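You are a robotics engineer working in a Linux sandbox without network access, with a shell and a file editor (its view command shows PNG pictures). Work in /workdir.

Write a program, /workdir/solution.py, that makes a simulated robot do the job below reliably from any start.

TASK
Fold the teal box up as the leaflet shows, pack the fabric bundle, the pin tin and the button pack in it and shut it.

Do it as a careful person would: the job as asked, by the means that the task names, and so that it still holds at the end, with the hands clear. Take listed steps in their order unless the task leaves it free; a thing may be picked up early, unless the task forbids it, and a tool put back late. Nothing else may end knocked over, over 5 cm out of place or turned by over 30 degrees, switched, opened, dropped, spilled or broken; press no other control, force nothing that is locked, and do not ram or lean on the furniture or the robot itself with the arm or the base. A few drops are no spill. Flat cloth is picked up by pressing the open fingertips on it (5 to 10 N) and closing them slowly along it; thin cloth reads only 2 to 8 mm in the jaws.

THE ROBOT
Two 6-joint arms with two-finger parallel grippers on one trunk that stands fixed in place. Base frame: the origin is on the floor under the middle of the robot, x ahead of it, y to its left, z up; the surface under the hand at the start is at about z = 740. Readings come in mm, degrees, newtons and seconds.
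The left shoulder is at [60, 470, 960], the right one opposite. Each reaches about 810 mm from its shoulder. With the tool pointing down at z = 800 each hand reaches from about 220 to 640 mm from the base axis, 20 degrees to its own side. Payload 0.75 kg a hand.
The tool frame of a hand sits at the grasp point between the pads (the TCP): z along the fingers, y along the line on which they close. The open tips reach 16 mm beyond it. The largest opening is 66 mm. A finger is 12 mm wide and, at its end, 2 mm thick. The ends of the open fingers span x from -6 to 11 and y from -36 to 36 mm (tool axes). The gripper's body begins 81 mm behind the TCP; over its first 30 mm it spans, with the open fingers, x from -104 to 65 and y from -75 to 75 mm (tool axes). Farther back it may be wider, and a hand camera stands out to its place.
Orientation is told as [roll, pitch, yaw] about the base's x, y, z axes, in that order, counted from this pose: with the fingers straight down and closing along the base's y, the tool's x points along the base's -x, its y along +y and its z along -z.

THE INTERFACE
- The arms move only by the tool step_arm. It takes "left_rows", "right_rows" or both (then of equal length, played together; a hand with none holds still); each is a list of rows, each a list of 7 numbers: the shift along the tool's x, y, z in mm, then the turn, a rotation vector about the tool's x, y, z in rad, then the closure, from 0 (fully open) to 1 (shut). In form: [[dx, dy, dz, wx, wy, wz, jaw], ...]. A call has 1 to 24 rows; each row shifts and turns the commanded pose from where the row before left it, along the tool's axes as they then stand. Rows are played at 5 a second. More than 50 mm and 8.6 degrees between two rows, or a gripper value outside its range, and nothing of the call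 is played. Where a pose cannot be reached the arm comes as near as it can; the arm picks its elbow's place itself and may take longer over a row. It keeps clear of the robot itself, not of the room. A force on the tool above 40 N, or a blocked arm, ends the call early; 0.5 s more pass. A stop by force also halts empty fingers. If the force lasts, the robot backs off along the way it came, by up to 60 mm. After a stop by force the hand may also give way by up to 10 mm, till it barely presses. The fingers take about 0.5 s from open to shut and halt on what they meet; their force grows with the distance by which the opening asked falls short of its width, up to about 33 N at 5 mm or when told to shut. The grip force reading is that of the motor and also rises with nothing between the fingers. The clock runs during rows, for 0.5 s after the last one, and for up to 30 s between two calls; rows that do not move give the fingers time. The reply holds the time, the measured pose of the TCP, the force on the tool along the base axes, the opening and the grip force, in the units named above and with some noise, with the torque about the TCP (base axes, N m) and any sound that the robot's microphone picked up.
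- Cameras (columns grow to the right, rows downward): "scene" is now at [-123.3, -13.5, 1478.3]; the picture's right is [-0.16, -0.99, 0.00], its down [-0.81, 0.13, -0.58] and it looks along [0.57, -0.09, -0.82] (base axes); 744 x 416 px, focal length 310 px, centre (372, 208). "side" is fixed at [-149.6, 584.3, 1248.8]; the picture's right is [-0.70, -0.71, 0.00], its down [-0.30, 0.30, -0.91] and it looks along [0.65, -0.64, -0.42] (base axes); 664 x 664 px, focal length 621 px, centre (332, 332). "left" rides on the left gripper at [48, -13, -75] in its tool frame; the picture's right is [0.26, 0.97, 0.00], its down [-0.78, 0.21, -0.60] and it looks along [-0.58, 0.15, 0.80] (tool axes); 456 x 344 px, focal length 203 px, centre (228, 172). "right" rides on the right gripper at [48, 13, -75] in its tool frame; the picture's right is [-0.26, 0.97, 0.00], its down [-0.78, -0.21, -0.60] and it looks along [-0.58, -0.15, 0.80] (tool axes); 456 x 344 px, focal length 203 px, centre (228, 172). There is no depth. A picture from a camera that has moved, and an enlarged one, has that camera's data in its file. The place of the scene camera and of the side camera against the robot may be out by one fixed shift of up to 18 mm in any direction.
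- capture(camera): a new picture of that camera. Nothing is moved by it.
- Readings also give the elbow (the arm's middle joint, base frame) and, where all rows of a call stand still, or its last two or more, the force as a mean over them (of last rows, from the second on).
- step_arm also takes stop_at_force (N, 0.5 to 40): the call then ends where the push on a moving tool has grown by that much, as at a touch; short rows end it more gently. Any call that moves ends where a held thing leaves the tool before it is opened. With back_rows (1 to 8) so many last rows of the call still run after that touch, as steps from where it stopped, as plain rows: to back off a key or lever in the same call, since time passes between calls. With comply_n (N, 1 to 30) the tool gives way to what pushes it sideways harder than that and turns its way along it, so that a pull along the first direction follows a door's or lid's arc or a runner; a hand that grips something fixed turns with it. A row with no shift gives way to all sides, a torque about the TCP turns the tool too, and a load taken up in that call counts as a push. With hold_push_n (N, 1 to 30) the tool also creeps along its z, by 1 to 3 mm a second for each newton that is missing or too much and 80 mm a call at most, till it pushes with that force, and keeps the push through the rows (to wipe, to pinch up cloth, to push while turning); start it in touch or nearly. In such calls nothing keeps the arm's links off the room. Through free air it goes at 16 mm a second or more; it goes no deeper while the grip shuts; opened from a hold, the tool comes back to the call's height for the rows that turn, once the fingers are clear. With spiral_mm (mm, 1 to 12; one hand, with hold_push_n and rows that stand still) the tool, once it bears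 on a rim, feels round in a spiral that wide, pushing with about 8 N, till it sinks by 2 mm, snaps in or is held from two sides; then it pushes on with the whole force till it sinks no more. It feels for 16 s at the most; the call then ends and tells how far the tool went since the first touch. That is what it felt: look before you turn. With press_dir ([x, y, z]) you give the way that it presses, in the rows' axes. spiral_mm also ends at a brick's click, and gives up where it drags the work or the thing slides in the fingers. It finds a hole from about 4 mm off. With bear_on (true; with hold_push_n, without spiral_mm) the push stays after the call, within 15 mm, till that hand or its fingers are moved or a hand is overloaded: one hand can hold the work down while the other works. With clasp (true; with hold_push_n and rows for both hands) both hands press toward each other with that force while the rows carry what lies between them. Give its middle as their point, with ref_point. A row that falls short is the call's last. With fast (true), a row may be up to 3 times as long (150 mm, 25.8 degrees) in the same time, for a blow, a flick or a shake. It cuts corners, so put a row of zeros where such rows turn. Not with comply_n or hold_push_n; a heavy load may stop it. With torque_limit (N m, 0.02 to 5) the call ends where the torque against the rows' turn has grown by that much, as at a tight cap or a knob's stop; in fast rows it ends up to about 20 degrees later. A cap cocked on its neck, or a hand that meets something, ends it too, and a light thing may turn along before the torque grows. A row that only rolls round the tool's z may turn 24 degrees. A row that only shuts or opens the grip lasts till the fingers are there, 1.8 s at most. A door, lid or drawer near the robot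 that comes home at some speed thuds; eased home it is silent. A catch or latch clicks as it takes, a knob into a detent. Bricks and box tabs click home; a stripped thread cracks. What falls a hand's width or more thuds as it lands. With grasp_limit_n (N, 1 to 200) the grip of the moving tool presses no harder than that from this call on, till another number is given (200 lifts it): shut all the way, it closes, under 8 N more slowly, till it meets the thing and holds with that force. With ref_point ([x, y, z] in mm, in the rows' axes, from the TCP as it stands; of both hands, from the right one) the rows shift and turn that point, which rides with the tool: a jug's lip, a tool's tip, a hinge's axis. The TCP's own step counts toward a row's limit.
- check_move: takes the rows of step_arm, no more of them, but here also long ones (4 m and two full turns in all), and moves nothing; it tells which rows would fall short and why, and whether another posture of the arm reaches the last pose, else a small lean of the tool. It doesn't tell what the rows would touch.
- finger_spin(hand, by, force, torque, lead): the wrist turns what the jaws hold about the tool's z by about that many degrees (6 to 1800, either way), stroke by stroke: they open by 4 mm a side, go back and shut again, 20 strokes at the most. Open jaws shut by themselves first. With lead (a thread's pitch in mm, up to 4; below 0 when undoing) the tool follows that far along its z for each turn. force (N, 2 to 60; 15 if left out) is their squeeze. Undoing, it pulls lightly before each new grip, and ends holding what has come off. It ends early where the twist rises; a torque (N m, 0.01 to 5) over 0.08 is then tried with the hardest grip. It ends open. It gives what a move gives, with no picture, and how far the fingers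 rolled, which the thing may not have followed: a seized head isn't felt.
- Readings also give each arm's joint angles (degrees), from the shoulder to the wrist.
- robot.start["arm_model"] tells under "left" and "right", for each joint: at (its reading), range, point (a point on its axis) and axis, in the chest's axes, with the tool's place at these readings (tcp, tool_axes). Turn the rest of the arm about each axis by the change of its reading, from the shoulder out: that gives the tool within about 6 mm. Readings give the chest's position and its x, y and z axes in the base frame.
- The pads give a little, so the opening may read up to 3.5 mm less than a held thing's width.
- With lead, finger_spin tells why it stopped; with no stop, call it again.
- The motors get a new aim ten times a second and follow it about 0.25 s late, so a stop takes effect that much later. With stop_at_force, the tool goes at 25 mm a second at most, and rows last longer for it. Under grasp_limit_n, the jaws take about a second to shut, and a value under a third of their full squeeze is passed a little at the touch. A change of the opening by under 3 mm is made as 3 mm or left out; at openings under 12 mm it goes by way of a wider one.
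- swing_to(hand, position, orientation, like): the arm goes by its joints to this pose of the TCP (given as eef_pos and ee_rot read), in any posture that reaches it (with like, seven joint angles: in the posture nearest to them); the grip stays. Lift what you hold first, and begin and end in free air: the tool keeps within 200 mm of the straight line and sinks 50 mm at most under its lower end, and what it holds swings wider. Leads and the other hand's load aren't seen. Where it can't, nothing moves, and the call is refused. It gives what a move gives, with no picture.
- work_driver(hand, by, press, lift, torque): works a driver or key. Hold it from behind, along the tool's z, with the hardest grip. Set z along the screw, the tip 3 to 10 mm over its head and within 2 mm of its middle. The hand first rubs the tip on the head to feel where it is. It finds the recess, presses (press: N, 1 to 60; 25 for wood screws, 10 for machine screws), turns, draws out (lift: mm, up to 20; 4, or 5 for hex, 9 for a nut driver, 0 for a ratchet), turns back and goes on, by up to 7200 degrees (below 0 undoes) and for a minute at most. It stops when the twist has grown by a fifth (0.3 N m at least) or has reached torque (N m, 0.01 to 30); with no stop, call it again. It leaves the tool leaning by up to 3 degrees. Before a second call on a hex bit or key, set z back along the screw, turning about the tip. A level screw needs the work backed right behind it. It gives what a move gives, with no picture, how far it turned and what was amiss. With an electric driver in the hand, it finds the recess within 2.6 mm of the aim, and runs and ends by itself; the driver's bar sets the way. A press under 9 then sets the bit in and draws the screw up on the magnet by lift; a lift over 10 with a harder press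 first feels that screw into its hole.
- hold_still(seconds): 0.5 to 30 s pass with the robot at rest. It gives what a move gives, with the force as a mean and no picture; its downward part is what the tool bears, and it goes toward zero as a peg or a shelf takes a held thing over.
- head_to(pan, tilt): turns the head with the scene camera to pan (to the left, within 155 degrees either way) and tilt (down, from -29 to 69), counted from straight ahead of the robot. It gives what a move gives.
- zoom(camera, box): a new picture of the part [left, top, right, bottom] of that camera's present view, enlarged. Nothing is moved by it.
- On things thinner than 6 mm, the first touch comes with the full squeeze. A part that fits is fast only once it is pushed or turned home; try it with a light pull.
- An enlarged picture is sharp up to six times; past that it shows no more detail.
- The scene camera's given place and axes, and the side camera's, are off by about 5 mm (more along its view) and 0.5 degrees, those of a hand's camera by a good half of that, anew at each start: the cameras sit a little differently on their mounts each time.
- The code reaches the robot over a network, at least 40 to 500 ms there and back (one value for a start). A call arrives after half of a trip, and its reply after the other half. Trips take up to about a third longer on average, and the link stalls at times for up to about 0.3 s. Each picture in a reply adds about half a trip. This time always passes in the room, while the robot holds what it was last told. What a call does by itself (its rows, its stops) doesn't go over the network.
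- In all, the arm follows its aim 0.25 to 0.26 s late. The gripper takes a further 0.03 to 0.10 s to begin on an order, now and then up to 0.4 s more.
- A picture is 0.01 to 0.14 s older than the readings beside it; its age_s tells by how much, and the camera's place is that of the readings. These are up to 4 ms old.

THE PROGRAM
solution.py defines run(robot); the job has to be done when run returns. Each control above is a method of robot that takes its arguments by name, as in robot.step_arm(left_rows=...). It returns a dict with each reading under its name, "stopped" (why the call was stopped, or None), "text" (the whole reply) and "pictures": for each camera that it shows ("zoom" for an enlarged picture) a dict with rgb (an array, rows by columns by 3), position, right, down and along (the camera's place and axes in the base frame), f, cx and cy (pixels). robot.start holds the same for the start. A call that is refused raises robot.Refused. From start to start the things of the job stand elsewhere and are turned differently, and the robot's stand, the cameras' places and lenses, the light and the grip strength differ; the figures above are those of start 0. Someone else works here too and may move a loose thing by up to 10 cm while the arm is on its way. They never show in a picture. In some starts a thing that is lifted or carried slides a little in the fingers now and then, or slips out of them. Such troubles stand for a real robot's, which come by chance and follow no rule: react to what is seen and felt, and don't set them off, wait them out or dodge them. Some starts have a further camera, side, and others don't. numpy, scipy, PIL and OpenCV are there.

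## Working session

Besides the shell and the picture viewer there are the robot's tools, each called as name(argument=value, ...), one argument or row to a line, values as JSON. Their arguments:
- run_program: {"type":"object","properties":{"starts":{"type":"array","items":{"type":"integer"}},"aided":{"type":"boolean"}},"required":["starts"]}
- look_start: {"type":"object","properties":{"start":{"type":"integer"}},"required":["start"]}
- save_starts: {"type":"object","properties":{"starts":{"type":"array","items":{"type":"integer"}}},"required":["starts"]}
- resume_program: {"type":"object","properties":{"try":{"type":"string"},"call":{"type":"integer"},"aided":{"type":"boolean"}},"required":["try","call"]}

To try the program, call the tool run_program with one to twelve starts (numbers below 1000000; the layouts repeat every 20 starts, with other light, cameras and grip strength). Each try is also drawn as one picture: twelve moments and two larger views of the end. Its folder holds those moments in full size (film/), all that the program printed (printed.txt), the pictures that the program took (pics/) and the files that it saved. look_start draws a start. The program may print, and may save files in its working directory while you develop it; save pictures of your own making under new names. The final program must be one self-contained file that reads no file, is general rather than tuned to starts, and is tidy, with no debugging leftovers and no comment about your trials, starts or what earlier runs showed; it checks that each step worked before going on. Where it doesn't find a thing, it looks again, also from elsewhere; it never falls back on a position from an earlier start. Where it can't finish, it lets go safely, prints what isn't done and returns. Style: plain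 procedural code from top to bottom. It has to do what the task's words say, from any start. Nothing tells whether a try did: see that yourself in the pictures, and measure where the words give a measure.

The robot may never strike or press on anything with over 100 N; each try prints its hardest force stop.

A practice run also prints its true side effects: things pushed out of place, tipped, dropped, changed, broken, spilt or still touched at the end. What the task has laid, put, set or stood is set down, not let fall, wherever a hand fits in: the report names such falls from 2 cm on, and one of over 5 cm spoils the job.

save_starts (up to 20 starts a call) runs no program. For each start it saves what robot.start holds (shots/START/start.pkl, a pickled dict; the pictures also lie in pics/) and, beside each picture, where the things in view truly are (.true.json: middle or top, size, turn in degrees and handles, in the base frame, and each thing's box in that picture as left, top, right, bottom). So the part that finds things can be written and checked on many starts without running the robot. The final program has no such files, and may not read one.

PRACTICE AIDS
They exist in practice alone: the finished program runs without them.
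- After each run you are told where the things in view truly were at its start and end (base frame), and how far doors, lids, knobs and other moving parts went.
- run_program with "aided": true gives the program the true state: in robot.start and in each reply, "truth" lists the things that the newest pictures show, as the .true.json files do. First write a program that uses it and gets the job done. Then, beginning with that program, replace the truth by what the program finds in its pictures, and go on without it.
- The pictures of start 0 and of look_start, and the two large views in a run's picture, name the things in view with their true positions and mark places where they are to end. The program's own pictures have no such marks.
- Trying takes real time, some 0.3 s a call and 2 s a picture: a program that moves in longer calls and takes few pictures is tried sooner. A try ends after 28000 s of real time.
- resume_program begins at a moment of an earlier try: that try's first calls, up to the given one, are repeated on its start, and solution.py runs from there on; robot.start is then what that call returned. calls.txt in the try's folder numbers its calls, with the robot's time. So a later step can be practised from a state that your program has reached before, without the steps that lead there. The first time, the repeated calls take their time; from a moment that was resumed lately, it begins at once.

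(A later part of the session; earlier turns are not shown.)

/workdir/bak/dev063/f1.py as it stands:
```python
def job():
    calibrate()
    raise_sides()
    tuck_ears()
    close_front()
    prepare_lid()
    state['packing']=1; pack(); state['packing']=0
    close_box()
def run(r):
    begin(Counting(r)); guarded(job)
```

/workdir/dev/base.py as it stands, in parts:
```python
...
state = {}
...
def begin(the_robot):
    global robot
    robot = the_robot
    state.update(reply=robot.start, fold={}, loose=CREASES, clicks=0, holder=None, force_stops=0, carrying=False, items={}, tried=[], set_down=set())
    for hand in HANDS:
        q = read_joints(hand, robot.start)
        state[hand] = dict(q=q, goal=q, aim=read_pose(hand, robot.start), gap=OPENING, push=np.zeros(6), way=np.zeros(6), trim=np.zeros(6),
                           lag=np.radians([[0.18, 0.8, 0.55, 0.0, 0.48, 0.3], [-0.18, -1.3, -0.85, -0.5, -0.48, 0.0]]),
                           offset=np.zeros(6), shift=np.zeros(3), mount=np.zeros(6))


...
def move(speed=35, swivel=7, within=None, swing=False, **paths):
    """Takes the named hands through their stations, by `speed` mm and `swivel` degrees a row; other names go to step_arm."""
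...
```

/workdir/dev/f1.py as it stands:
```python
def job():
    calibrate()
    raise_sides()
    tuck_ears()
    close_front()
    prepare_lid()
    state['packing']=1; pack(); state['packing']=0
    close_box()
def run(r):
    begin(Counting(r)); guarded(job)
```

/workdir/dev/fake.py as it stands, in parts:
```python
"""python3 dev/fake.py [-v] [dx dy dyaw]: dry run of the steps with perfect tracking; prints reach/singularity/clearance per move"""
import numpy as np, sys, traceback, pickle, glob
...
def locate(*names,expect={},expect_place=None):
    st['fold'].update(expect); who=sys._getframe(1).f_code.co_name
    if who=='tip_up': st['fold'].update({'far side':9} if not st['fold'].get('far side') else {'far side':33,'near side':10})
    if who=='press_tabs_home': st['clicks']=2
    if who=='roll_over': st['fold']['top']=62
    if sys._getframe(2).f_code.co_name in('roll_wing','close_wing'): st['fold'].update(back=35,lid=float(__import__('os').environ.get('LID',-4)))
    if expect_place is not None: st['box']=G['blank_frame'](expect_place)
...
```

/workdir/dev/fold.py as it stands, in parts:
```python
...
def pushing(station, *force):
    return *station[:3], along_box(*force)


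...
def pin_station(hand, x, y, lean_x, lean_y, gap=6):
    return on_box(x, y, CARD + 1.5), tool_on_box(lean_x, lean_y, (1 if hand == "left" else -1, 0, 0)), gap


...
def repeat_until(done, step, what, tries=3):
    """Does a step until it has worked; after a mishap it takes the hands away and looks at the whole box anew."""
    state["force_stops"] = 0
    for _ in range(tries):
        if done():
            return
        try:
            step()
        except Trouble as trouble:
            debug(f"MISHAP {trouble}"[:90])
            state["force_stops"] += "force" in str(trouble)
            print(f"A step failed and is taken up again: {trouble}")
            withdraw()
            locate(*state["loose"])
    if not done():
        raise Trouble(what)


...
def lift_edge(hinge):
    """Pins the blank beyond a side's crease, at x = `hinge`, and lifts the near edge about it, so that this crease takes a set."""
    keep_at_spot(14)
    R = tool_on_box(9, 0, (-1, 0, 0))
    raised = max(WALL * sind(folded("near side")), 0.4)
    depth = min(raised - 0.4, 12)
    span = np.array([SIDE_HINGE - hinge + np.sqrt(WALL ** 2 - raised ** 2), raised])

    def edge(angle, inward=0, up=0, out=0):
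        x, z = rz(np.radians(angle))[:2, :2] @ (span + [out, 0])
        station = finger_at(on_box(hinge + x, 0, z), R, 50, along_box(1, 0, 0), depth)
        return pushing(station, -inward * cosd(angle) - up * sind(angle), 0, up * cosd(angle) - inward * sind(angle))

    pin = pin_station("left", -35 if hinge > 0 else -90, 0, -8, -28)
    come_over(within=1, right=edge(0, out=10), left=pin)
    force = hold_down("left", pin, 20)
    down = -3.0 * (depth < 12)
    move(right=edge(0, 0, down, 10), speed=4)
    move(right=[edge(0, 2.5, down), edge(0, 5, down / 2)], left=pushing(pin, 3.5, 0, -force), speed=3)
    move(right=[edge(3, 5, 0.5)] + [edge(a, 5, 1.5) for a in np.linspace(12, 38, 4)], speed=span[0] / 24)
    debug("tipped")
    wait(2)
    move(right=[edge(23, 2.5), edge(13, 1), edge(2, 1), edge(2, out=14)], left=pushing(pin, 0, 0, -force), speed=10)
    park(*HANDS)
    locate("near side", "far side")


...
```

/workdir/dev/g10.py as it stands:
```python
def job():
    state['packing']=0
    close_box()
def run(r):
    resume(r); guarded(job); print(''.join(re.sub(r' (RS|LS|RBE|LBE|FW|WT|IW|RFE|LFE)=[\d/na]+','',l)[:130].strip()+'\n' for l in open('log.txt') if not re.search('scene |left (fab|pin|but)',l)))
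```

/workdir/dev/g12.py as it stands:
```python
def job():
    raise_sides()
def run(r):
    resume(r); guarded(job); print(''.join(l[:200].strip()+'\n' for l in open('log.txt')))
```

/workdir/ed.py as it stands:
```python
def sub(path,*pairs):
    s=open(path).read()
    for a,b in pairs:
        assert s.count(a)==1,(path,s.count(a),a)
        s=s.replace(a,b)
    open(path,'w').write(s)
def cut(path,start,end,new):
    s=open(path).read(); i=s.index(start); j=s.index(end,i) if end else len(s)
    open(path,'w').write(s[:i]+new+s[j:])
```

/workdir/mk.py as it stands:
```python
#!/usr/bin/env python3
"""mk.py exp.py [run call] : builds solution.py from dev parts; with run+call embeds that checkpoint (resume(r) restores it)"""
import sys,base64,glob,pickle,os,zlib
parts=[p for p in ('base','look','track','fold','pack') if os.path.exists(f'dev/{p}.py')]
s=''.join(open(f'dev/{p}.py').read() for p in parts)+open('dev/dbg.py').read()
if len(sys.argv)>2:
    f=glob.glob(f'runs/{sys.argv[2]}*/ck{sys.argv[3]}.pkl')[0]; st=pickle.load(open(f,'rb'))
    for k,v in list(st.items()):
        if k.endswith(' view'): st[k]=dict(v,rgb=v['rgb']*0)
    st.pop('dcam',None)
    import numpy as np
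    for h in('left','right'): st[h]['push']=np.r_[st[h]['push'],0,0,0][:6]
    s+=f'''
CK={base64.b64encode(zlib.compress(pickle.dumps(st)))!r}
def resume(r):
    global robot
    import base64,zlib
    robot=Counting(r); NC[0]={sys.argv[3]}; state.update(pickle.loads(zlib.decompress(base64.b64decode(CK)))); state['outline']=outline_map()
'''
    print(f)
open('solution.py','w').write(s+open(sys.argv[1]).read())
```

```bash
cd /workdir && python3 - <<'EOF'
import sys; sys.path.insert(0,'.')
from ed import *
sub('dev/fake.py',("if who=='tip_up': st['fold'].update({'far side':9} if not st['fold'].get('far side') else {'far side':33,'near side':10})","if who=='lift_edge': st['fold'].update({'near side':15} if not st['fold'].get('near side') else {'far side':9,'near side':27})"))
sub('dev/fold.py',('''pin = pin_station("left", -35 if hinge > 0 else -90, 0, -8, -28)''','''pin = pin_station("left", -45, -25, -8, -28) if hinge > 0 else pin_station("left", -90, 0, -8, -28)'''))
EOF
python3 mk.py dev/f1.py && LID=-2 python3 dev/fake.py -v | grep -E "^!|lift_edge|shut_lid|calls" | cut -c1-200; python3 mk.py dev/g12.py 069_start76 56
```

```text
  lift_edge:1046 come_over:960 n28 apart47 | r q4>57 reach465 plat59 dq8 body196 box110 q=[ 64  25  92  -8  57 143] | l q4>52 reach528 plat152 dq7 body153 box111 q=[ -43   40   71  -27   52 -132]
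  lift_edge:1046 come_over:961 n4 apart47 | r q4>43 reach458 plat16 dq5 body93 box999 q=[ 64  36  95 -10  43 146] | l q4>41 reach524 plat170 dq4 body50 box999 q=[ -43   50   73  -33   41 -124]
  lift_edge:1047 hold_down:979 n8 apart47 | l q4>40 reach522 plat164 dq0 body42 box999 q=[ -43   51   73  -33   40 -123]
  repeat_until:1015 lift_edge:1049 n2 apart47 | r q4>42 reach452 plat16 dq1 body85 box999 q=[ 64  38  95 -10  42 146]
  repeat_until:1015 lift_edge:1050 n5 apart38 | r q4>42 reach458 plat17 dq0 body85 box999 q=[ 63  38  94 -10  42 145] | l q4>40 reach522 plat164 dq0 body42 box999 q=[ -43   51   73  -33   40 -123]
  repeat_until:1015 lift_edge:1051 n18 apart38 | r q4>43 reach467 plat25 dq0 body86 box999 q=[ 62  36  91  -9  47 142]
! repeat_until:1015 lift_edge:1054 n6 apart38 | r q4>42 reach464 plat13 dq1 body87 box999 q=[ 64  37  96 -10  42 146] | l q4>40 reach522 plat164 dq0 body42 box999 q=[ -43   51   73  -33   40 -123]
! lift_edge:1055 park:967 n11 apart50 | l q4>40 reach529 plat164 dq3 body42 box999 q=[ -43   40   71  -27   52 -133] | r q4>42 reach463 plat13 dq3 body87 box999 q=[ 64  25  92  -8  58 143]
  lift_edge:1055 park:968 n28 apart65 | l q4>53 reach525 plat148 dq7 body166 box121 q=[-13  -5 112   0  73  67] | r q4>58 reach460 plat68 dq8 body204 box119 q=[  1  -7 114   0  73 -79]
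  lift_edge:1046 come_over:960 n28 apart82 | r q4>57 reach467 plat60 dq8 body196 box97 q=[ 63  26  91  -8  57 142] | l q4>61 reach573 plat154 dq7 body153 box111 q=[ -40   51   50  -25   61 -135]
  lift_edge:1046 come_over:961 n4 apart82 | r q4>43 reach461 plat21 dq5 body94 box999 q=[ 63  37  95 -10  43 145] | l q4>51 reach569 plat167 dq4 body50 box999 q=[ -40   60   53  -28   51 -128]
  lift_edge:1047 hold_down:979 n7 apart83 | l q4>50 reach568 plat161 dq1 body42 box999 q=[ -40   61   53  -29   50 -128]
  repeat_until:1015 lift_edge:1049 n3 apart82 | r q4>42 reach455 plat19 dq0 body86 box999 q=[ 63  38  95 -10  42 145]
  repeat_until:1015 lift_edge:1050 n5 apart72 | r q4>42 reach461 plat22 dq0 body86 box999 q=[ 62  39  93 -10  43 144] | l q4>50 reach568 plat161 dq0 body42 box999 q=[ -40   61   53  -29   50 -128]
  repeat_until:1015 lift_edge:1051 n18 apart60 | r q4>44 reach515 plat29 dq2 body91 box999 q=[ 58  33  76  -7  65 135]
  repeat_until:1015 lift_edge:1054 n17 apart61 | r q4>43 reach509 plat17 dq2 body94 box999 q=[ 64  36  95 -10  43 146] | l q4>50 reach568 plat161 dq0 body42 box999 q=[ -40   61   53  -29   50 -128]
  lift_edge:1055 park:967 n11 apart85 | l q4>50 reach574 plat161 dq3 body42 box999 q=[ -40   51   50  -25   62 -135] | r q4>43 reach466 plat17 dq3 body94 box999 q=[ 64  25  91  -8  58 142]
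  lift_edge:1055 park:968 n28 apart85 | l q4>62 reach570 plat148 dq7 body167 box122 q=[-13  -5 112   0  73  67] | r q4>58 reach463 plat69 dq8 body204 box106 q=[  1  -7 114   0  73 -79]
  shut_lid:1543 cradle_lid:1518 n10 apart624 | r q4>73 reach376 plat136 dq7 body85 box58 q=[ -7  31 117  73  79 -58]
  shut_lid:1543 cradle_lid:1519 n7 apart528 | r q4>69 reach375 plat163 dq4 body25 box999 q=[ 14  41 114  93  69 -64]
  shut_lid:1543 cradle_lid:1528 n3 apart282 | l q4>36 reach394 plat151 dq1 body60 box999 q=[-32  34 109 -80  36  33]
  shut_lid:1543 cradle_lid:1529 n12 apart211 | r q4>60 reach391 plat160 dq1 body25 box999 q=[ 24  39 110  97  60 -57]
  shut_lid:1543 cradle_lid:1531 n18 apart133 | r q4>37 reach444 plat152 dq7 body36 box999 q=[ 38  37  96  63  37 -13]
  shut_lid:1543 cradle_lid:1533 n4 apart145 | r q4>37 reach444 plat162 dq0 body80 box999 q=[ 38  37  96  63  37 -13] | l q4>38 reach386 plat150 dq6 body73 box999 q=[-27  19 114 -65  43  19]
  repeat_until:1015 shut_lid:1545 n4 apart105 | l q4>41 reach452 plat151 dq15 body161 box999 q=[-40  24  94 -31  46 -23]
  repeat_until:1015 shut_lid:1547 n12 apart75 | r q4>37 reach444 plat162 dq0 body80 box999 q=[ 38  37  96  63  37 -13] | l q4>44 reach500 plat153 dq4 body180 box999 q=[-46  33  79 -11  57 -43]
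  repeat_until:1015 shut_lid:1550 n13 apart75 | l q4>39 reach499 plat154 dq3 body124 box999 q=[-42  32  94 -30  39 -22]
  repeat_until:1015 shut_lid:1552 n12 apart60 | r q4>37 reach444 plat162 dq0 body80 box999 q=[ 38  37  96  63  37 -13] | l q4>42 reach510 plat154 dq6 body132 box999 q=[-48  41  76   0  63 -50]
  repeat_until:1015 shut_lid:1554 n2 apart84 | r q4>38 reach429 plat163 dq4 body80 box999 q=[ 33  33 104  66  39 -21]
  shut_lid:1555 park:967 n5 apart108 | l q4>63 reach521 plat155 dq3 body139 box999 q=[-48  36  72   0  72 -50] | r q4>39 reach420 plat163 dq4 body80 box999 q=[ 33  25 103  57  43  -9]
! shut_lid:1555 park:968 n15 apart145 | l q4>72 reach513 plat148 dq8 body216 box78 q=[-13  -5 112   0  73  67] | r q4>45 reach417 plat148 dq5 body152 box1 q=[  1  -7 114   0  73 -79]
calls, seconds [203, 547.5999999999997]
runs/069_start76/ck56.pkl
```

resume_program(
  try="069_start76",
  call=56,
  aided=true,
)

```text
start 76: the program ran to its end; ended at 252 s after 78 calls; force stops 0; side effects: none; picture: runs/071_start76/film.png
truly, at the start (base frame, mm): teal box middle [452.0, -23.0, 741.0], turned -169.0 degrees; fabric bundle middle [384.0, 347.0, 749.0], turned -28.0 degrees; teal box inside top [453.0, -25.0, 743.0], turned -169.0 degrees; pin tin middle [494.0, 360.0, 749.0], turned 163.0 degrees; button pack middle [549.0, 270.0, 749.0], turned -158.0 degrees; teal box right side middle [347.0, -43.0, 741.0], turned to -0.0 degrees (shut 90.0, open 0.0); teal box right front ear middle [326.0, 68.0, 741.0], turned to -0.0 degrees (shut 90.0, open 0.0); teal box right back ear middle [368.0, -153.0, 741.0], turned to 0.0 degrees (shut 90.0, open 0.0); teal box front wall middle [431.0, 87.0, 741.0], turned to -0.0 degrees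 (shut 90.0, open 0.0); teal box inner wall middle [421.0, 144.0, 741.0], turned to -0.0 degrees (shut 90.0, open 0.0); teal box wall top middle [426.0, 116.0, 741.0], turned to -0.0 degrees (shut 90.0, open 0.0); teal box back wall middle [473.0, -133.0, 741.0], turned to -0.0 degrees (shut 90.0, open 0.0); teal box right lid wing middle [399.0, -260.0, 741.0], turned to 0.0 degrees (shut 90.0, open 0.0); teal box left side middle [557.0, -3.0, 741.0], turned to -0.0 degrees (shut 90.0, open 0.0); teal box left front ear middle [536.0, 108.0, 741.0], turned to -0.0 degrees (shut 90.0, open 0.0); teal box lid middle [493.0, -238.0, 741.0], turned to 0.0 degrees (shut 90.0, open 0.0)
truly, at the end (base frame, mm): teal box middle [421.0, -24.0, 742.0], turned -164.0 degrees; fabric bundle middle [384.0, 347.0, 749.0], turned -28.0 degrees; teal box inside top [421.0, -26.0, 743.0], turned -164.0 degrees; pin tin middle [494.0, 360.0, 749.0], turned 163.0 degrees; button pack middle [549.0, 270.0, 749.0], turned -158.0 degrees; folded yellow t-shirt middle [468.0, -653.0, 771.0], turned -89.0 degrees; folded yellow t-shirt middle [466.0, -650.0, 750.0], turned -91.0 degrees; teal box lid flap middle [511.0, -333.0, 742.0], turned to 0.0 degrees (shut 90.0, open 0.0); teal box right lid wing middle [390.0, -265.0, 742.0], turned to 0.0 degrees (shut 90.0, open 0.0); teal box lid middle [482.0, -235.0, 741.0], turned to -0.0 degrees (shut 90.0, open 0.0); teal box inner wall middle [373.0, 139.0, 742.0], turned to 0.1 degrees (shut 90.0, open 0.0); teal box wall top middle [381.0, 111.0, 742.0], turned to -0.0 degrees (shut 90.0, open 0.0); teal box left front ear middle [472.0, 108.0, 767.0], turned to -1.1 degrees (shut 90.0, open 0.0); teal box right back ear middle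 [368.0, -156.0, 767.0], turned to -7.3 degrees (shut 90.0, open 0.0); teal box front wall middle [389.0, 84.0, 742.0], turned to 0.0 degrees (shut 90.0, open 0.0); teal box right front ear middle [305.0, 59.0, 767.0], turned to -7.3 degrees (shut 90.0, open 0.0)
truly, parts that move: teal box right side turns from 90 (shut) to 0 (open) degrees: -0 at the start, -0 to 143.4 on the way, 84.4 at the end; teal box right front ear turns from 90 (shut) to 0 (open) degrees: -0 at the start, -20.2 to 0.8 on the way, -7.3 at the end; teal box right back ear turns from 90 (shut) to 0 (open) degrees: 0 at the start, -20.1 to 0 on the way, -7.3 at the end; teal box front wall turns from 90 (shut) to 0 (open) degrees: -0 at the start, -0 to 2.2 on the way, 0 at the end; teal box inner wall turns from 90 (shut) to 0 (open) degrees: -0 at the start, -0 to 0.1 on the way, 0.1 at the end; teal box wall top turns from 90 (shut) to 0 (open) degrees: -0 at the start, -0 to -0 on the way, -0 at the end; teal box back wall turns from 90 (shut) to 0 (open) degrees: -0 at the start, -0 to 9.9 on the way, 0 at the end; teal box right lid wing turns from 90 (shut) to 0 (open) degrees: 0 at the start, 0 to 0 on the way, 0 at the end
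end 134 box [421, -24, 742] y-164 t0 RFE=-7 RBE=-7
[68]   tipped: box [420, -25, 741] y-164 t0 RS=9 | l p=[-47 -27   7] e=[-2 -2  2] F=[-15   6  26] w=7.3 | r p=[81 13 36] e=[-16  13   1] F=[-1 -1 -5] w=49.6
[76] lift_edge: at [419 -25] y197 err [-1.5  0.2  0.6] t0 ag 0.98 RS=8/nan LS=0/nan ;
[88]   tipped: box [433, -22, 785] y-164 t32 RS=51 LS=32 FW=2 BW=10 | l p=[-91   0   7] e=[-1  0  2] F=[-16  11  24] w=7.1 | r p=[ 37  15 134] e=[-19  15   0] F=[14  6  0] w=50.2
[96] lift_edge: at [420 -24] y197 err [-0.6  0.7  0.6] t0 ag 0.98 RS=25/nan LS=9/nan ;
[107]   side: box [421, -25, 741] y-164 t0 RS=24 LS=136 LFE=-2 LBE=-2 | l p=[-42 -17  34] e=[-5  4 11] F=[-5  1  5] w=29.8 | r p=[50 -4  6] e=[0 1 2] F=[ 5 -1 19] w=5.1
[115] fold_side: at [421 -25] y197 err [-1.2 -0.3  0.6] t0 ag 0.98 RS=26/nan LS=79/nan ;
[126]   side: box [421, -24, 741] y-164 t0 RS=141 LS=80 RFE=-12 RBE=-12 | l p=[-37 -31   7] e=[-2 -1  2] F=[-3  2 17] w=6.8 | r p=[40  8 28] e=[ 3 -3  5] F=[17  9 13] w=30.8
[134] fold_side: at [420 -23] y197 err [-0.7  0.7  0.6] t0 ag 0.96 RS=84/nan LS=80/nan ; RBE=-7 RFE=-7
```

```bash
cd /workdir && python3 - <<'EOF'
import sys; sys.path.insert(0,'.')
from ed import *
sub('dev/fold.py',
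('''    for _ in range(tries):
        if done():
            return
        try:
''','''    for attempt in range(tries):
        if done():
            return
        state["attempt"] = attempt
        try:
'''),
('''    down = -3.0 * (depth < 12)
''','''    down, grip = -3.0 * (depth < 12), 5 + 0.8 * state["attempt"]
'''),
('''    move(right=[edge(0, 2.5, down), edge(0, 5, down / 2)], left=pushing(pin, 3.5, 0, -force), speed=3)
    move(right=[edge(3, 5, 0.5)] + [edge(a, 5, 1.5) for a in np.linspace(12, 38, 4)], speed=span[0] / 24)
''','''    move(right=[edge(0, grip / 2, down), edge(0, grip, down / 2)], left=pushing(pin, 0.7 * grip, 0, -force), speed=3)
    move(right=[edge(3, grip, 0.5)] + [edge(a, grip, 1.5) for a in np.linspace(12, 38, 4)], speed=span[0] / 24)
'''),
("edge(23, 2.5), edge(13, 1)","edge(23, grip / 2), edge(13, 1)"))
sub('dev/base.py',("force_stops=0, carrying=False,","force_stops=0, attempt=0, carrying=False,"))
EOF
python3 mk.py dev/g10.py 069_start78 562
```

```text
runs/069_start78/ck562.pkl
```

resume_program(
  try="069_start78",
  call=562,
  aided=true,
)

```text
start 78: the program ran to its end; ended at 1054 s after 43 calls; force stops 0; side effects: none; picture: runs/072_start78/film.png
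truly, at the start (base frame, mm): teal box middle [409.0, -43.0, 741.0], turned -152.0 degrees; fabric bundle middle [307.0, 315.0, 749.0], turned 22.0 degrees; teal box inside top [410.0, -44.0, 743.0], turned -152.0 degrees; pin tin middle [412.0, 303.0, 749.0], turned 44.0 degrees; button pack middle [636.0, 315.0, 749.0], turned -13.0 degrees; teal box right front ear middle [262.0, 6.0, 741.0], turned to -0.0 degrees (shut 90.0, open 0.0); teal box right side middle [314.0, -93.0, 741.0], turned to -0.0 degrees (shut 90.0, open 0.0); teal box front wall middle [356.0, 56.0, 741.0], turned to -0.0 degrees (shut 90.0, open 0.0); teal box wall top middle [343.0, 82.0, 741.0], turned to -0.0 degrees (shut 90.0, open 0.0); teal box inner wall middle [330.0, 107.0, 741.0], turned to -0.0 degrees (shut 90.0, open 0.0); teal box right back ear middle [367.0, -192.0, 741.0], turned to 0.0 degrees (shut 90.0, open 0.0); teal box left front ear middle [451.0, 107.0, 741.0], turned to -0.0 degrees (shut 90.0, open 0.0); teal box back wall middle [462.0, -142.0, 741.0], turned to -0.0 degrees (shut 90.0, open 0.0); teal box left side middle [504.0, 7.0, 741.0], turned to -0.0 degrees (shut 90.0, open 0.0); teal box left back ear middle [556.0, -92.0, 741.0], turned to 0.0 degrees (shut 90.0, open 0.0); teal box right lid wing middle [428.0, -285.0, 741.0], turned to 0.0 degrees (shut 90.0, open 0.0)
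truly, at the end (base frame, mm): teal box middle [396.0, 40.0, 741.0], turned -175.0 degrees; fabric bundle middle [397.0, 11.0, 752.0], turned 5.0 degrees; teal box inside top [396.0, 39.0, 743.0], turned -175.0 degrees; pin tin middle [418.0, 68.0, 752.0], turned -5.0 degrees; button pack middle [358.0, 65.0, 752.0], turned 5.0 degrees; folded yellow t-shirt middle [418.0, -653.0, 771.0], turned -89.0 degrees; folded yellow t-shirt middle [416.0, -650.0, 750.0], turned -91.0 degrees; teal box wall top middle [390.0, 124.0, 793.0], turned to 80.7 degrees (shut 90.0, open 0.0); teal box front wall middle [389.0, 127.0, 767.0], turned to 89.5 degrees (shut 90.0, open 0.0); teal box inner wall middle [390.0, 120.0, 768.0], turned to 98.4 degrees (shut 90.0, open 0.0); teal box lid flap middle [390.0, 115.0, 774.0], turned to 88.0 degrees (shut 90.0, open 0.0); teal box left front ear middle [442.0, 128.0, 767.0], turned to 89.6 degrees (shut 90.0, open 0.0); teal box right front ear middle [337.0, 119.0, 767.0], turned to 89.6 degrees (shut 90.0, open 0.0); teal box lid middle [397.0, 33.0, 794.0], turned to 91.5 degrees (shut 90.0, open 0.0); teal box left lid wing middle [473.0, 43.0, 774.0], turned to 91.0 degrees (shut 90.0, open 0.0); teal box left side middle [478.0, 47.0, 767.0], turned to 89.5 degrees (shut 90.0, open 0.0)
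truly, parts that move: teal box right front ear turns from 90 (shut) to 0 (open) degrees: -0 at the start, -18.9 to 145.2 on the way, 89.6 at the end; teal box right side turns from 90 (shut) to 0 (open) degrees: -0 at the start, -0 to 143 on the way, 89.5 at the end; teal box front wall turns from 90 (shut) to 0 (open) degrees: -0 at the start, -0 to 90.7 on the way, 89.5 at the end; teal box wall top turns from 90 (shut) to 0 (open) degrees: -0 at the start, -0.1 to 96 on the way, 80.7 at the end; teal box inner wall turns from 90 (shut) to 0 (open) degrees: -0 at the start, -0 to 109.4 on the way, 98.4 at the end; teal box right back ear turns from 90 (shut) to 0 (open) degrees: 0 at the start, -18.9 to 141.9 on the way, 89.4 at the end; teal box left front ear turns from 90 (shut) to 0 (open) degrees: -0 at the start, -1.8 to 142.7 on the way, 89.6 at the end; teal box back wall turns from 90 (shut) to 0 (open) degrees: -0 at the start, -2.6 to 90.5 on the way, 87.3 at the end
end 605 box [396, 40, 741] y-175 t0 LS=90 RFE=90 LFE=90 FW=90 WT=81 IW=98 L=92 LF=88 LW=91
[567]   behind: box [398, 20, 741] y-177 t0 BW=37 L=14 LF=67 RW=92 LW=91 | r p=[ -1 188  75] e=[-1  0  0] F=[ 2  0 -4] w=13.4
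[577]   risen: box [398, 22, 741] y-177 t0 BW=71 L=19 RW=92 LW=91 | l p=[ -2 -90  45] e=[-2  0  1] F=[-5  3 -7] w=0.0 | r p=[  2 1
[579]   cradled: box [400, 23, 741] y-176 t0 BW=90 L=59 LF=66 LW=91 | l p=[ -3 -91  45] e=[-3 -1  1] F=[-4  2 -6] w=0.0 | r p=[-1
[583]   at flap: box [400, 25, 741] y-176 t0 BW=90 L=57 LF=66 RW=92 LW=91 | l p=[  1 -63 146] e=[1 1 0] F=[ 8 -7  1] w=38.4 | r p=
[585]   flap in: box [396, 26, 741] y-175 t0 BW=90 L=62 LF=122 RW=92 LW=91 | l p=[  2 -45 113] e=[2 2 0] F=[  8 -15   2] w=38.9 |
[587]   lowered: box [396, 28, 741] y-175 t0 BW=90 L=75 LF=131 LW=91 | l p=[  4 -51  77] e=[4 9 6] F=[-7  7 -1] w=36.4 | r p=[ 1 5
[589]   pressed: box [397, 39, 741] y-176 t0 BW=90 L=91 LF=89 LW=91 | l p=[  1 -78  52] e=[ 1 -3 -2] F=[ 8 -9  3] w=62.4 | r p=[ 2
[595] shut_lid: at [398  40] y185 err [ 2.   0.5 -0.2] t0 ag 0.94 BW=86/nan L=91/89 ;
[600]   pressed: box [396, 40, 741] y-175 t0 L=92 LF=88 RW=92 LW=91 | l p=[  0 -47  49] e=[ 0 -4 -4] F=[-2  3  8] w=0.0
[605] press_lid: at [398  41] y185 err [ 1.5  1.  -0. ] t0 ag 0.92 BW=86/nan L=96/92 ;
```

```bash
cd /workdir && python3 mk.py dev/f1.py && LID=-2 python3 dev/fake.py | tail -2 | cut -c1-120; mkdir -p bak/dev072 && cp dev/{base,look,track,fold,pack,main,dbg}.py bak/dev072/
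```

```text
! shut_lid:1556 park:968 n15 apart145 | l q4>72 reach513 plat148 dq8 body216 box78 q=[-13  -5 112   0  73  67] | r q4>45
calls, seconds [203, 547.5999999999997]
```

run_program(
  starts=[70,75,77,100,101,102,103,104,105,106],
  aided=true,
)

```text
start 70: the program ran to its end; ended at 78 s after 50 calls; force stops 0; side effects: none; picture: runs/073_start70/film.png
truly, at the start (base frame, mm): teal box middle [433.0, -26.0, 741.0], turned 162.0 degrees; fabric bundle middle [372.0, 343.0, 749.0], turned 19.0 degrees; teal box inside top [433.0, -28.0, 743.0], turned 162.0 degrees; pin tin middle [413.0, 245.0, 749.0], turned 135.0 degrees; button pack middle [573.0, 306.0, 749.0], turned -93.0 degrees; teal box right back ear middle [298.0, -100.0, 741.0], turned to 0.0 degrees (shut 90.0, open 0.0); teal box right side middle [331.0, 6.0, 741.0], turned to -0.0 degrees (shut 90.0, open 0.0); teal box back wall middle [400.0, -133.0, 741.0], turned to -0.0 degrees (shut 90.0, open 0.0); teal box right lid wing middle [274.0, -209.0, 741.0], turned to 0.0 degrees (shut 90.0, open 0.0); teal box right front ear middle [365.0, 114.0, 741.0], turned to -0.0 degrees (shut 90.0, open 0.0); teal box inner wall middle [485.0, 136.0, 741.0], turned to -0.0 degrees (shut 90.0, open 0.0); teal box lid middle [367.0, -235.0, 741.0], turned to 0.0 degrees (shut 90.0, open 0.0); teal box front wall middle [467.0, 81.0, 741.0], turned to -0.0 degrees (shut 90.0, open 0.0); teal box wall top middle [476.0, 109.0, 741.0], turned to -0.0 degrees (shut 90.0, open 0.0); teal box left back ear middle [502.0, -165.0, 741.0], turned to 0.0 degrees (shut 90.0, open 0.0); teal box left side middle [536.0, -58.0, 741.0], turned to -0.0 degrees (shut 90.0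, open 0.0)
truly, at the end (base frame, mm): teal box middle [432.0, -24.0, 742.0], turned 163.0 degrees; fabric bundle middle [372.0, 343.0, 749.0], turned 19.0 degrees; teal box inside top [432.0, -25.0, 743.0], turned 163.0 degrees; pin tin middle [413.0, 245.0, 749.0], turned 135.0 degrees; button pack middle [573.0, 306.0, 749.0], turned -93.0 degrees; teal box lid flap middle [338.0, -331.0, 742.0], turned to 0.0 degrees (shut 90.0, open 0.0); folded yellow t-shirt middle [468.0, -653.0, 771.0], turned -89.0 degrees; folded yellow t-shirt middle [466.0, -650.0, 750.0], turned -91.0 degrees; teal box left lid wing middle [459.0, -265.0, 742.0], turned to 0.1 degrees (shut 90.0, open 0.0); teal box lid middle [368.0, -233.0, 741.0], turned to 0.0 degrees (shut 90.0, open 0.0); teal box right lid wing middle [274.0, -208.0, 742.0], turned to 0.1 degrees (shut 90.0, open 0.0); teal box inner wall middle [482.0, 139.0, 742.0], turned to -0.0 degrees (shut 90.0, open 0.0); teal box right front ear middle [363.0, 115.0, 742.0], turned to 0.0 degrees (shut 90.0, open 0.0); teal box wall top middle [474.0, 111.0, 742.0], turned to 0.2 degrees (shut 90.0, open 0.0); teal box front wall middle [466.0, 84.0, 742.0], turned to -0.0 degrees (shut 90.0, open 0.0); teal box left back ear middle [502.0, -162.0, 742.0], turned to 0.0 degrees (shut 90.0, open 0.0)
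truly, parts that move: teal box right back ear turns from 90 (shut) to 0 (open) degrees: 0 at the start, 0 to 0 on the way, 0 at the end; teal box right side turns from 90 (shut) to 0 (open) degrees: -0 at the start, -0 to -0 on the way, 0 at the end; teal box back wall turns from 90 (shut) to 0 (open) degrees: -0 at the start, -0 to -0 on the way, 0 at the end; teal box right lid wing turns from 90 (shut) to 0 (open) degrees: 0 at the start, 0 to 0.1 on the way, 0.1 at the end; teal box right front ear turns from 90 (shut) to 0 (open) degrees: -0 at the start, -0 to -0 on the way, 0 at the end; teal box inner wall turns from 90 (shut) to 0 (open) degrees: -0 at the start, -0 to -0 on the way, -0 at the end; teal box lid turns from 90 (shut) to 0 (open) degrees: 0 at the start, 0 to 0 on the way, 0 at the end; teal box front wall turns from 90 (shut) to 0 (open) degrees: -0 at the start, -0 to -0 on the way, -0 at the end
FAILED 50 Trouble("the flat box can't be slid to where both hands reach it") ['job:1954', 'calibrate:643', 'bring_to_spot:633']
end 50

start 75: the program ran to its end; ended at 1096 s after 621 calls; force stops 0; side effects: none; picture: runs/073_start75/film.png
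truly, at the start (base frame, mm): teal box middle [367.0, -84.0, 741.0], turned -141.0 degrees; fabric bundle middle [269.0, 271.0, 749.0], turned 10.0 degrees; teal box inside top [368.0, -86.0, 743.0], turned -141.0 degrees; pin tin middle [457.0, 249.0, 749.0], turned -9.0 degrees; button pack middle [550.0, 303.0, 749.0], turned 57.0 degrees; teal box front wall middle [297.0, 3.0, 741.0], turned to -0.0 degrees (shut 90.0, open 0.0); teal box right front ear middle [213.0, -64.0, 741.0], turned to -0.0 degrees (shut 90.0, open 0.0); teal box wall top middle [279.0, 25.0, 741.0], turned to -0.0 degrees (shut 90.0, open 0.0); teal box right side middle [284.0, -152.0, 741.0], turned to -0.0 degrees (shut 90.0, open 0.0); teal box inner wall middle [261.0, 48.0, 741.0], turned to -0.0 degrees (shut 90.0, open 0.0); teal box left front ear middle [380.0, 70.0, 741.0], turned to -0.0 degrees (shut 90.0, open 0.0); teal box left side middle [451.0, -17.0, 741.0], turned to -0.0 degrees (shut 90.0, open 0.0); teal box back wall middle [438.0, -172.0, 741.0], turned to -0.0 degrees (shut 90.0, open 0.0); teal box right back ear middle [354.0, -239.0, 741.0], turned to 0.0 degrees (shut 90.0, open 0.0); teal box left back ear middle [521.0, -104.0, 741.0], turned to 0.0 degrees (shut 90.0, open 0.0); teal box lid middle [505.0, -255.0, 741.0], turned to 0.0 degrees (shut 90.0, open 0.0)
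truly, at the end (base frame, mm): teal box middle [396.0, 35.0, 741.0], turned -177.0 degrees; fabric bundle middle [401.0, 3.0, 752.0], turned -177.0 degrees; teal box inside top [396.0, 34.0, 743.0], turned -177.0 degrees; pin tin middle [420.0, 60.0, 752.0], turned -100.0 degrees; button pack middle [359.0, 61.0, 752.0], turned 2.0 degrees; folded yellow t-shirt middle [368.0, -653.0, 771.0], turned -89.0 degrees; folded yellow t-shirt middle [366.0, -650.0, 750.0], turned -91.0 degrees; teal box wall top middle [392.0, 119.0, 793.0], turned to 86.6 degrees (shut 90.0, open 0.0); teal box front wall middle [392.0, 122.0, 767.0], turned to 89.4 degrees (shut 90.0, open 0.0); teal box inner wall middle [392.0, 115.0, 768.0], turned to 92.6 degrees (shut 90.0, open 0.0); teal box right front ear middle [339.0, 116.0, 767.0], turned to 89.6 degrees (shut 90.0, open 0.0); teal box lid flap middle [392.0, 110.0, 770.0], turned to 86.9 degrees (shut 90.0, open 0.0); teal box left front ear middle [444.0, 122.0, 767.0], turned to 89.6 degrees (shut 90.0, open 0.0); thread cone middle [645.0, 615.0, 771.0], turned -90.0 degrees; teal box lid middle [397.0, 28.0, 792.0], turned to 92.8 degrees (shut 90.0, open 0.0); teal box right lid wing middle [321.0, 27.0, 772.0], turned to 92.9 degrees (shut 90.0, open 0.0)
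truly, parts that move: teal box front wall turns from 90 (shut) to 0 (open) degrees: -0 at the start, -0 to 90.6 on the way, 89.4 at the end; teal box right front ear turns from 90 (shut) to 0 (open) degrees: -0 at the start, -23.6 to 146.5 on the way, 89.6 at the end; teal box wall top turns from 90 (shut) to 0 (open) degrees: -0 at the start, -0.2 to 96.2 on the way, 86.6 at the end; teal box right side turns from 90 (shut) to 0 (open) degrees: -0 at the start, -0 to 144.7 on the way, 89.1 at the end; teal box inner wall turns from 90 (shut) to 0 (open) degrees: -0 at the start, -0 to 109.3 on the way, 92.6 at the end; teal box left front ear turns from 90 (shut) to 0 (open) degrees: -0 at the start, -5.8 to 143.7 on the way, 89.6 at the end; teal box left side turns from 90 (shut) to 0 (open) degrees: -0 at the start, -0 to 137.4 on the way, 89 at the end; teal box back wall turns from 90 (shut) to 0 (open) degrees: -0 at the start, -2 to 90.5 on the way, 87.5 at the end
A step failed and is taken up again: the pin tin is no longer under the fingers
end 621 box [396, 35, 741] y-177 t0 RFE=90 LFE=90 FW=89 WT=87 IW=93 L=93 LF=87 RW=93

start 77: the program ran to its end; ended at 1197 s after 596 calls; force stops 0; side effects: none; picture: runs/073_start77/film.png
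truly, at the start (base frame, mm): teal box middle [386.0, -42.0, 741.0], turned -145.0 degrees; fabric bundle middle [346.0, 365.0, 749.0], turned -100.0 degrees; teal box inside top [387.0, -43.0, 743.0], turned -145.0 degrees; pin tin middle [524.0, 375.0, 749.0], turned 152.0 degrees; button pack middle [502.0, 291.0, 749.0], turned -73.0 degrees; teal box front wall middle [322.0, 51.0, 741.0], turned to -0.0 degrees (shut 90.0, open 0.0); teal box right front ear middle [234.0, -10.0, 741.0], turned to -0.0 degrees (shut 90.0, open 0.0); teal box wall top middle [306.0, 74.0, 741.0], turned to -0.0 degrees (shut 90.0, open 0.0); teal box inner wall middle [290.0, 98.0, 741.0], turned to -0.0 degrees (shut 90.0, open 0.0); teal box right side middle [298.0, -103.0, 741.0], turned to 0.0 degrees (shut 90.0, open 0.0); teal box left front ear middle [410.0, 112.0, 741.0], turned to -0.0 degrees (shut 90.0, open 0.0); teal box left side middle [474.0, 19.0, 741.0], turned to -0.0 degrees (shut 90.0, open 0.0); teal box right back ear middle [362.0, -194.0, 741.0], turned to 0.0 degrees (shut 90.0, open 0.0); teal box back wall middle [450.0, -134.0, 741.0], turned to -0.0 degrees (shut 90.0, open 0.0); teal box left back ear middle [538.0, -73.0, 741.0], turned to 0.0 degrees (shut 90.0, open 0.0); teal box lid middle [511.0, -222.0, 741.0], turned to 0.0 degrees (shut 90.0, open 0.0)
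truly, at the end (base frame, mm): teal box middle [397.0, 24.0, 741.0], turned -178.0 degrees; fabric bundle middle [396.0, -7.0, 752.0], turned 3.0 degrees; teal box inside top [397.0, 22.0, 743.0], turned -178.0 degrees; pin tin middle [422.0, 54.0, 752.0], turned 81.0 degrees; button pack middle [359.0, 52.0, 752.0], turned 3.0 degrees; folded yellow t-shirt middle [418.0, -603.0, 771.0], turned -89.0 degrees; folded yellow t-shirt middle [416.0, -600.0, 750.0], turned -91.0 degrees; teal box wall top middle [394.0, 107.0, 793.0], turned to 86.7 degrees (shut 90.0, open 0.0); teal box front wall middle [394.0, 111.0, 767.0], turned to 89.4 degrees (shut 90.0, open 0.0); teal box right front ear middle [342.0, 106.0, 767.0], turned to 89.6 degrees (shut 90.0, open 0.0); teal box inner wall middle [394.0, 104.0, 768.0], turned to 92.5 degrees (shut 90.0, open 0.0); teal box left front ear middle [447.0, 109.0, 767.0], turned to 89.6 degrees (shut 90.0, open 0.0); teal box lid flap middle [394.0, 100.0, 765.0], turned to 87.2 degrees (shut 90.0, open 0.0); teal box lid middle [397.0, 19.0, 789.0], turned to 92.9 degrees (shut 90.0, open 0.0); teal box right side middle [315.0, 21.0, 767.0], turned to 89.5 degrees (shut 90.0, open 0.0); teal box right lid wing middle [321.0, 18.0, 769.0], turned to 93.1 degrees (shut 90.0, open 0.0)
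truly, parts that move: teal box front wall turns from 90 (shut) to 0 (open) degrees: -0 at the start, -0 to 90.5 on the way, 89.4 at the end; teal box right front ear turns from 90 (shut) to 0 (open) degrees: -0 at the start, -19 to 147.1 on the way, 89.6 at the end; teal box wall top turns from 90 (shut) to 0 (open) degrees: -0 at the start, -0.2 to 95.9 on the way, 86.7 at the end; teal box inner wall turns from 90 (shut) to 0 (open) degrees: -0 at the start, -0 to 107.4 on the way, 92.5 at the end; teal box right side turns from 90 (shut) to 0 (open) degrees: 0 at the start, 0 to 143 on the way, 89.5 at the end; teal box left front ear turns from 90 (shut) to 0 (open) degrees: -0 at the start, -0.5 to 143.9 on the way, 89.6 at the end; teal box left side turns from 90 (shut) to 0 (open) degrees: -0 at the start, -0 to 134.1 on the way, 89 at the end; teal box right back ear turns from 90 (shut) to 0 (open) degrees: 0 at the start, -19 to 143.9 on the way, 89.6 at the end
end 596 box [397, 24, 741] y-178 t0 RS=90 RFE=90 LFE=90 FW=89 WT=87 IW=92 L=93 LF=87 RW=93

start 100: the program ran to its end; ended at 1087 s after 580 calls; force stops 0; side effects: none; picture: runs/073_start100/film.png
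truly, at the start (base frame, mm): teal box middle [434.0, -246.0, 741.0], turned 174.0 degrees; fabric bundle middle [385.0, 252.0, 749.0], turned -92.0 degrees; teal box inside top [433.0, -248.0, 743.0], turned 174.0 degrees; pin tin middle [672.0, 271.0, 749.0], turned 77.0 degrees; button pack middle [640.0, 170.0, 749.0], turned 54.0 degrees; teal box right front ear middle [339.0, -123.0, 741.0], turned to -0.0 degrees (shut 90.0, open 0.0); teal box front wall middle [445.0, -134.0, 741.0], turned to -0.0 degrees (shut 90.0, open 0.0); teal box wall top middle [448.0, -105.0, 741.0], turned to -0.0 degrees (shut 90.0, open 0.0); teal box right side middle [327.0, -235.0, 741.0], turned to -0.0 degrees (shut 90.0, open 0.0); teal box inner wall middle [451.0, -77.0, 741.0], turned to -0.0 degrees (shut 90.0, open 0.0); teal box left front ear middle [551.0, -145.0, 741.0], turned to -0.0 degrees (shut 90.0, open 0.0); teal box right back ear middle [316.0, -346.0, 741.0], turned to 0.0 degrees (shut 90.0, open 0.0); teal box left side middle [540.0, -257.0, 741.0], turned to -0.0 degrees (shut 90.0, open 0.0); teal box back wall middle [422.0, -358.0, 741.0], turned to -0.0 degrees (shut 90.0, open 0.0); teal box left back ear middle [529.0, -368.0, 741.0], turned to 0.0 degrees (shut 90.0, open 0.0)
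truly, at the end (base frame, mm): teal box middle [388.0, 47.0, 741.0], turned -174.0 degrees; fabric bundle middle [387.0, 12.0, 752.0], turned 6.0 degrees; teal box inside top [388.0, 45.0, 743.0], turned -174.0 degrees; pin tin middle [425.0, 75.0, 752.0], turned 165.0 degrees; button pack middle [357.0, 72.0, 752.0], turned 4.0 degrees; teal box wall top middle [380.0, 130.0, 793.0], turned to 84.6 degrees (shut 90.0, open 0.0); teal box front wall middle [380.0, 134.0, 767.0], turned to 89.5 degrees (shut 90.0, open 0.0); teal box lid flap middle [381.0, 122.0, 776.0], turned to 88.4 degrees (shut 90.0, open 0.0); teal box left front ear middle [432.0, 135.0, 767.0], turned to 89.6 degrees (shut 90.0, open 0.0); teal box inner wall middle [381.0, 126.0, 768.0], turned to 94.5 degrees (shut 90.0, open 0.0); teal box right front ear middle [328.0, 125.0, 767.0], turned to 89.6 degrees (shut 90.0, open 0.0); folded yellow t-shirt middle [468.0, -753.0, 771.0], turned -89.0 degrees; folded yellow t-shirt middle [466.0, -750.0, 750.0], turned -91.0 degrees; teal box lid middle [389.0, 40.0, 795.0], turned to 91.1 degrees (shut 90.0, open 0.0); leaflet middle [735.0, -331.0, 873.0], turned -87.0 degrees; teal box left lid wing middle [465.0, 51.0, 775.0], turned to 92.1 degrees (shut 90.0, open 0.0)
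truly, parts that move: teal box right front ear turns from 90 (shut) to 0 (open) degrees: -0 at the start, -18.8 to 144.9 on the way, 89.6 at the end; teal box front wall turns from 90 (shut) to 0 (open) degrees: -0 at the start, -0 to 90.8 on the way, 89.5 at the end; teal box wall top turns from 90 (shut) to 0 (open) degrees: -0 at the start, -0.1 to 94.4 on the way, 84.6 at the end; teal box right side turns from 90 (shut) to 0 (open) degrees: -0 at the start, -0 to 142.9 on the way, 88.9 at the end; teal box inner wall turns from 90 (shut) to 0 (open) degrees: -0 at the start, -0 to 107.4 on the way, 94.5 at the end; teal box left front ear turns from 90 (shut) to 0 (open) degrees: -0 at the start, -3.9 to 141.9 on the way, 89.6 at the end; teal box right back ear turns from 90 (shut) to 0 (open) degrees: 0 at the start, -18.8 to 144.8 on the way, 89.4 at the end; teal box left side turns from 90 (shut) to 0 (open) degrees: -0 at the start, -0 to 136.5 on the way, 88.9 at the end
end 580 box [388, 47, 741] y-174 t0 RFE=90 LFE=90 FW=90 WT=85 IW=94 L=91 LF=88 LW=92

start 101: the program ran to its end; ended at 1114 s after 631 calls; force stops 0; side effects: none; picture: runs/073_start101/film.png
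truly, at the start (base frame, mm): teal box middle [443.0, -76.0, 741.0], turned -146.0 degrees; fabric bundle middle [369.0, 307.0, 749.0], turned 51.0 degrees; teal box inside top [444.0, -78.0, 743.0], turned -146.0 degrees; pin tin middle [531.0, 231.0, 749.0], turned -153.0 degrees; button pack middle [670.0, 239.0, 749.0], turned -79.0 degrees; teal box right front ear middle [291.0, -42.0, 741.0], turned to -0.0 degrees (shut 90.0, open 0.0); teal box right side middle [353.0, -136.0, 741.0], turned to -0.0 degrees (shut 90.0, open 0.0); teal box front wall middle [380.0, 17.0, 741.0], turned to -0.0 degrees (shut 90.0, open 0.0); teal box wall top middle [364.0, 41.0, 741.0], turned to -0.0 degrees (shut 90.0, open 0.0); teal box inner wall middle [349.0, 65.0, 741.0], turned to -0.0 degrees (shut 90.0, open 0.0); teal box left front ear middle [469.0, 77.0, 741.0], turned to -0.0 degrees (shut 90.0, open 0.0); teal box right back ear middle [415.0, -229.0, 741.0], turned to 0.0 degrees (shut 90.0, open 0.0); teal box back wall middle [505.0, -170.0, 741.0], turned to -0.0 degrees (shut 90.0, open 0.0); teal box left side middle [532.0, -17.0, 741.0], turned to -0.0 degrees (shut 90.0, open 0.0)
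truly, at the end (base frame, mm): teal box middle [397.0, 36.0, 741.0], turned -177.0 degrees; fabric bundle middle [399.0, 5.0, 752.0], turned 4.0 degrees; teal box inside top [397.0, 35.0, 743.0], turned -177.0 degrees; pin tin middle [420.0, 66.0, 752.0], turned 142.0 degrees; button pack middle [359.0, 63.0, 752.0], turned 4.0 degrees; folded yellow t-shirt middle [468.0, -653.0, 771.0], turned -89.0 degrees; folded yellow t-shirt middle [466.0, -650.0, 750.0], turned -91.0 degrees; teal box wall top middle [392.0, 120.0, 793.0], turned to 82.6 degrees (shut 90.0, open 0.0); teal box front wall middle [392.0, 123.0, 767.0], turned to 89.5 degrees (shut 90.0, open 0.0); teal box lid flap middle [392.0, 111.0, 775.0], turned to 88.1 degrees (shut 90.0, open 0.0); teal box inner wall middle [392.0, 116.0, 768.0], turned to 96.6 degrees (shut 90.0, open 0.0); teal box right front ear middle [340.0, 117.0, 767.0], turned to 89.6 degrees (shut 90.0, open 0.0); teal box left front ear middle [444.0, 123.0, 767.0], turned to 89.6 degrees (shut 90.0, open 0.0); teal box lid middle [397.0, 29.0, 794.0], turned to 91.4 degrees (shut 90.0, open 0.0); teal box right lid wing middle [320.0, 28.0, 774.0], turned to 89.6 degrees (shut 90.0, open 0.0); teal box right side middle [315.0, 32.0, 767.0], turned to 89.5 degrees (shut 90.0, open 0.0)
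truly, parts that move: teal box right front ear turns from 90 (shut) to 0 (open) degrees: -0 at the start, -19 to 147.8 on the way, 89.6 at the end; teal box right side turns from 90 (shut) to 0 (open) degrees: -0 at the start, -0 to 143 on the way, 89.5 at the end; teal box front wall turns from 90 (shut) to 0 (open) degrees: -0 at the start, -0 to 90.6 on the way, 89.5 at the end; teal box wall top turns from 90 (shut) to 0 (open) degrees: -0 at the start, -0 to 95.9 on the way, 82.6 at the end; teal box inner wall turns from 90 (shut) to 0 (open) degrees: -0 at the start, -0 to 109.8 on the way, 96.6 at the end; teal box left front ear turns from 90 (shut) to 0 (open) degrees: -0 at the start, -1.3 to 139.2 on the way, 89.6 at the end; teal box right back ear turns from 90 (shut) to 0 (open) degrees: 0 at the start, -18.9 to 143.2 on the way, 89.4 at the end; teal box back wall turns from 90 (shut) to 0 (open) degrees: -0 at the start, -2 to 90.5 on the way, 87.4 at the end
end 631 box [397, 36, 741] y-177 t0 RS=90 RFE=90 LFE=90 FW=90 WT=83 IW=97 L=91 LF=88 RW=90

start 102: the program ran to its end; ended at 1026 s after 605 calls; force stops 0; side effects: none; picture: runs/073_start102/film.png
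truly, at the start (base frame, mm): teal box middle [459.0, -90.0, 741.0], turned -150.0 degrees; fabric bundle middle [353.0, 280.0, 749.0], turned 127.0 degrees; teal box inside top [459.0, -91.0, 743.0], turned -150.0 degrees; pin tin middle [455.0, 275.0, 749.0], turned -37.0 degrees; button pack middle [601.0, 262.0, 749.0], turned -54.0 degrees; teal box right front ear middle [310.0, -46.0, 741.0], turned to -0.0 degrees (shut 90.0, open 0.0); teal box right side middle [366.0, -143.0, 741.0], turned to -0.0 degrees (shut 90.0, open 0.0); teal box front wall middle [403.0, 8.0, 741.0], turned to -0.0 degrees (shut 90.0, open 0.0); teal box wall top middle [388.0, 33.0, 741.0], turned to -0.0 degrees (shut 90.0, open 0.0); teal box inner wall middle [374.0, 57.0, 741.0], turned to -0.0 degrees (shut 90.0, open 0.0); teal box left front ear middle [495.0, 61.0, 741.0], turned to -0.0 degrees (shut 90.0, open 0.0); teal box right back ear middle [422.0, -240.0, 741.0], turned to 0.0 degrees (shut 90.0, open 0.0); teal box back wall middle [515.0, -187.0, 741.0], turned to -0.0 degrees (shut 90.0, open 0.0); teal box left side middle [552.0, -36.0, 741.0], turned to -0.0 degrees (shut 90.0, open 0.0)
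truly, at the end (base frame, mm): teal box middle [397.0, 35.0, 741.0], turned -176.0 degrees; fabric bundle middle [396.0, 6.0, 752.0], turned -176.0 degrees; teal box inside top [397.0, 34.0, 743.0], turned -176.0 degrees; pin tin middle [420.0, 62.0, 752.0], turned -109.0 degrees; button pack middle [360.0, 62.0, 752.0], turned 4.0 degrees; folded yellow t-shirt middle [468.0, -653.0, 771.0], turned -89.0 degrees; folded yellow t-shirt middle [466.0, -650.0, 750.0], turned -91.0 degrees; teal box wall top middle [392.0, 119.0, 793.0], turned to 86.9 degrees (shut 90.0, open 0.0); teal box front wall middle [392.0, 122.0, 767.0], turned to 89.4 degrees (shut 90.0, open 0.0); teal box inner wall middle [392.0, 115.0, 768.0], turned to 92.3 degrees (shut 90.0, open 0.0); teal box lid flap middle [392.0, 110.0, 773.0], turned to 87.6 degrees (shut 90.0, open 0.0); teal box right front ear middle [339.0, 115.0, 767.0], turned to 89.6 degrees (shut 90.0, open 0.0); teal box left front ear middle [444.0, 122.0, 767.0], turned to 89.6 degrees (shut 90.0, open 0.0); teal box lid middle [398.0, 28.0, 793.0], turned to 92.0 degrees (shut 90.0, open 0.0); teal box right lid wing middle [321.0, 27.0, 773.0], turned to 91.2 degrees (shut 90.0, open 0.0); teal box left lid wing middle [474.0, 37.0, 773.0], turned to 91.1 degrees (shut 90.0, open 0.0)
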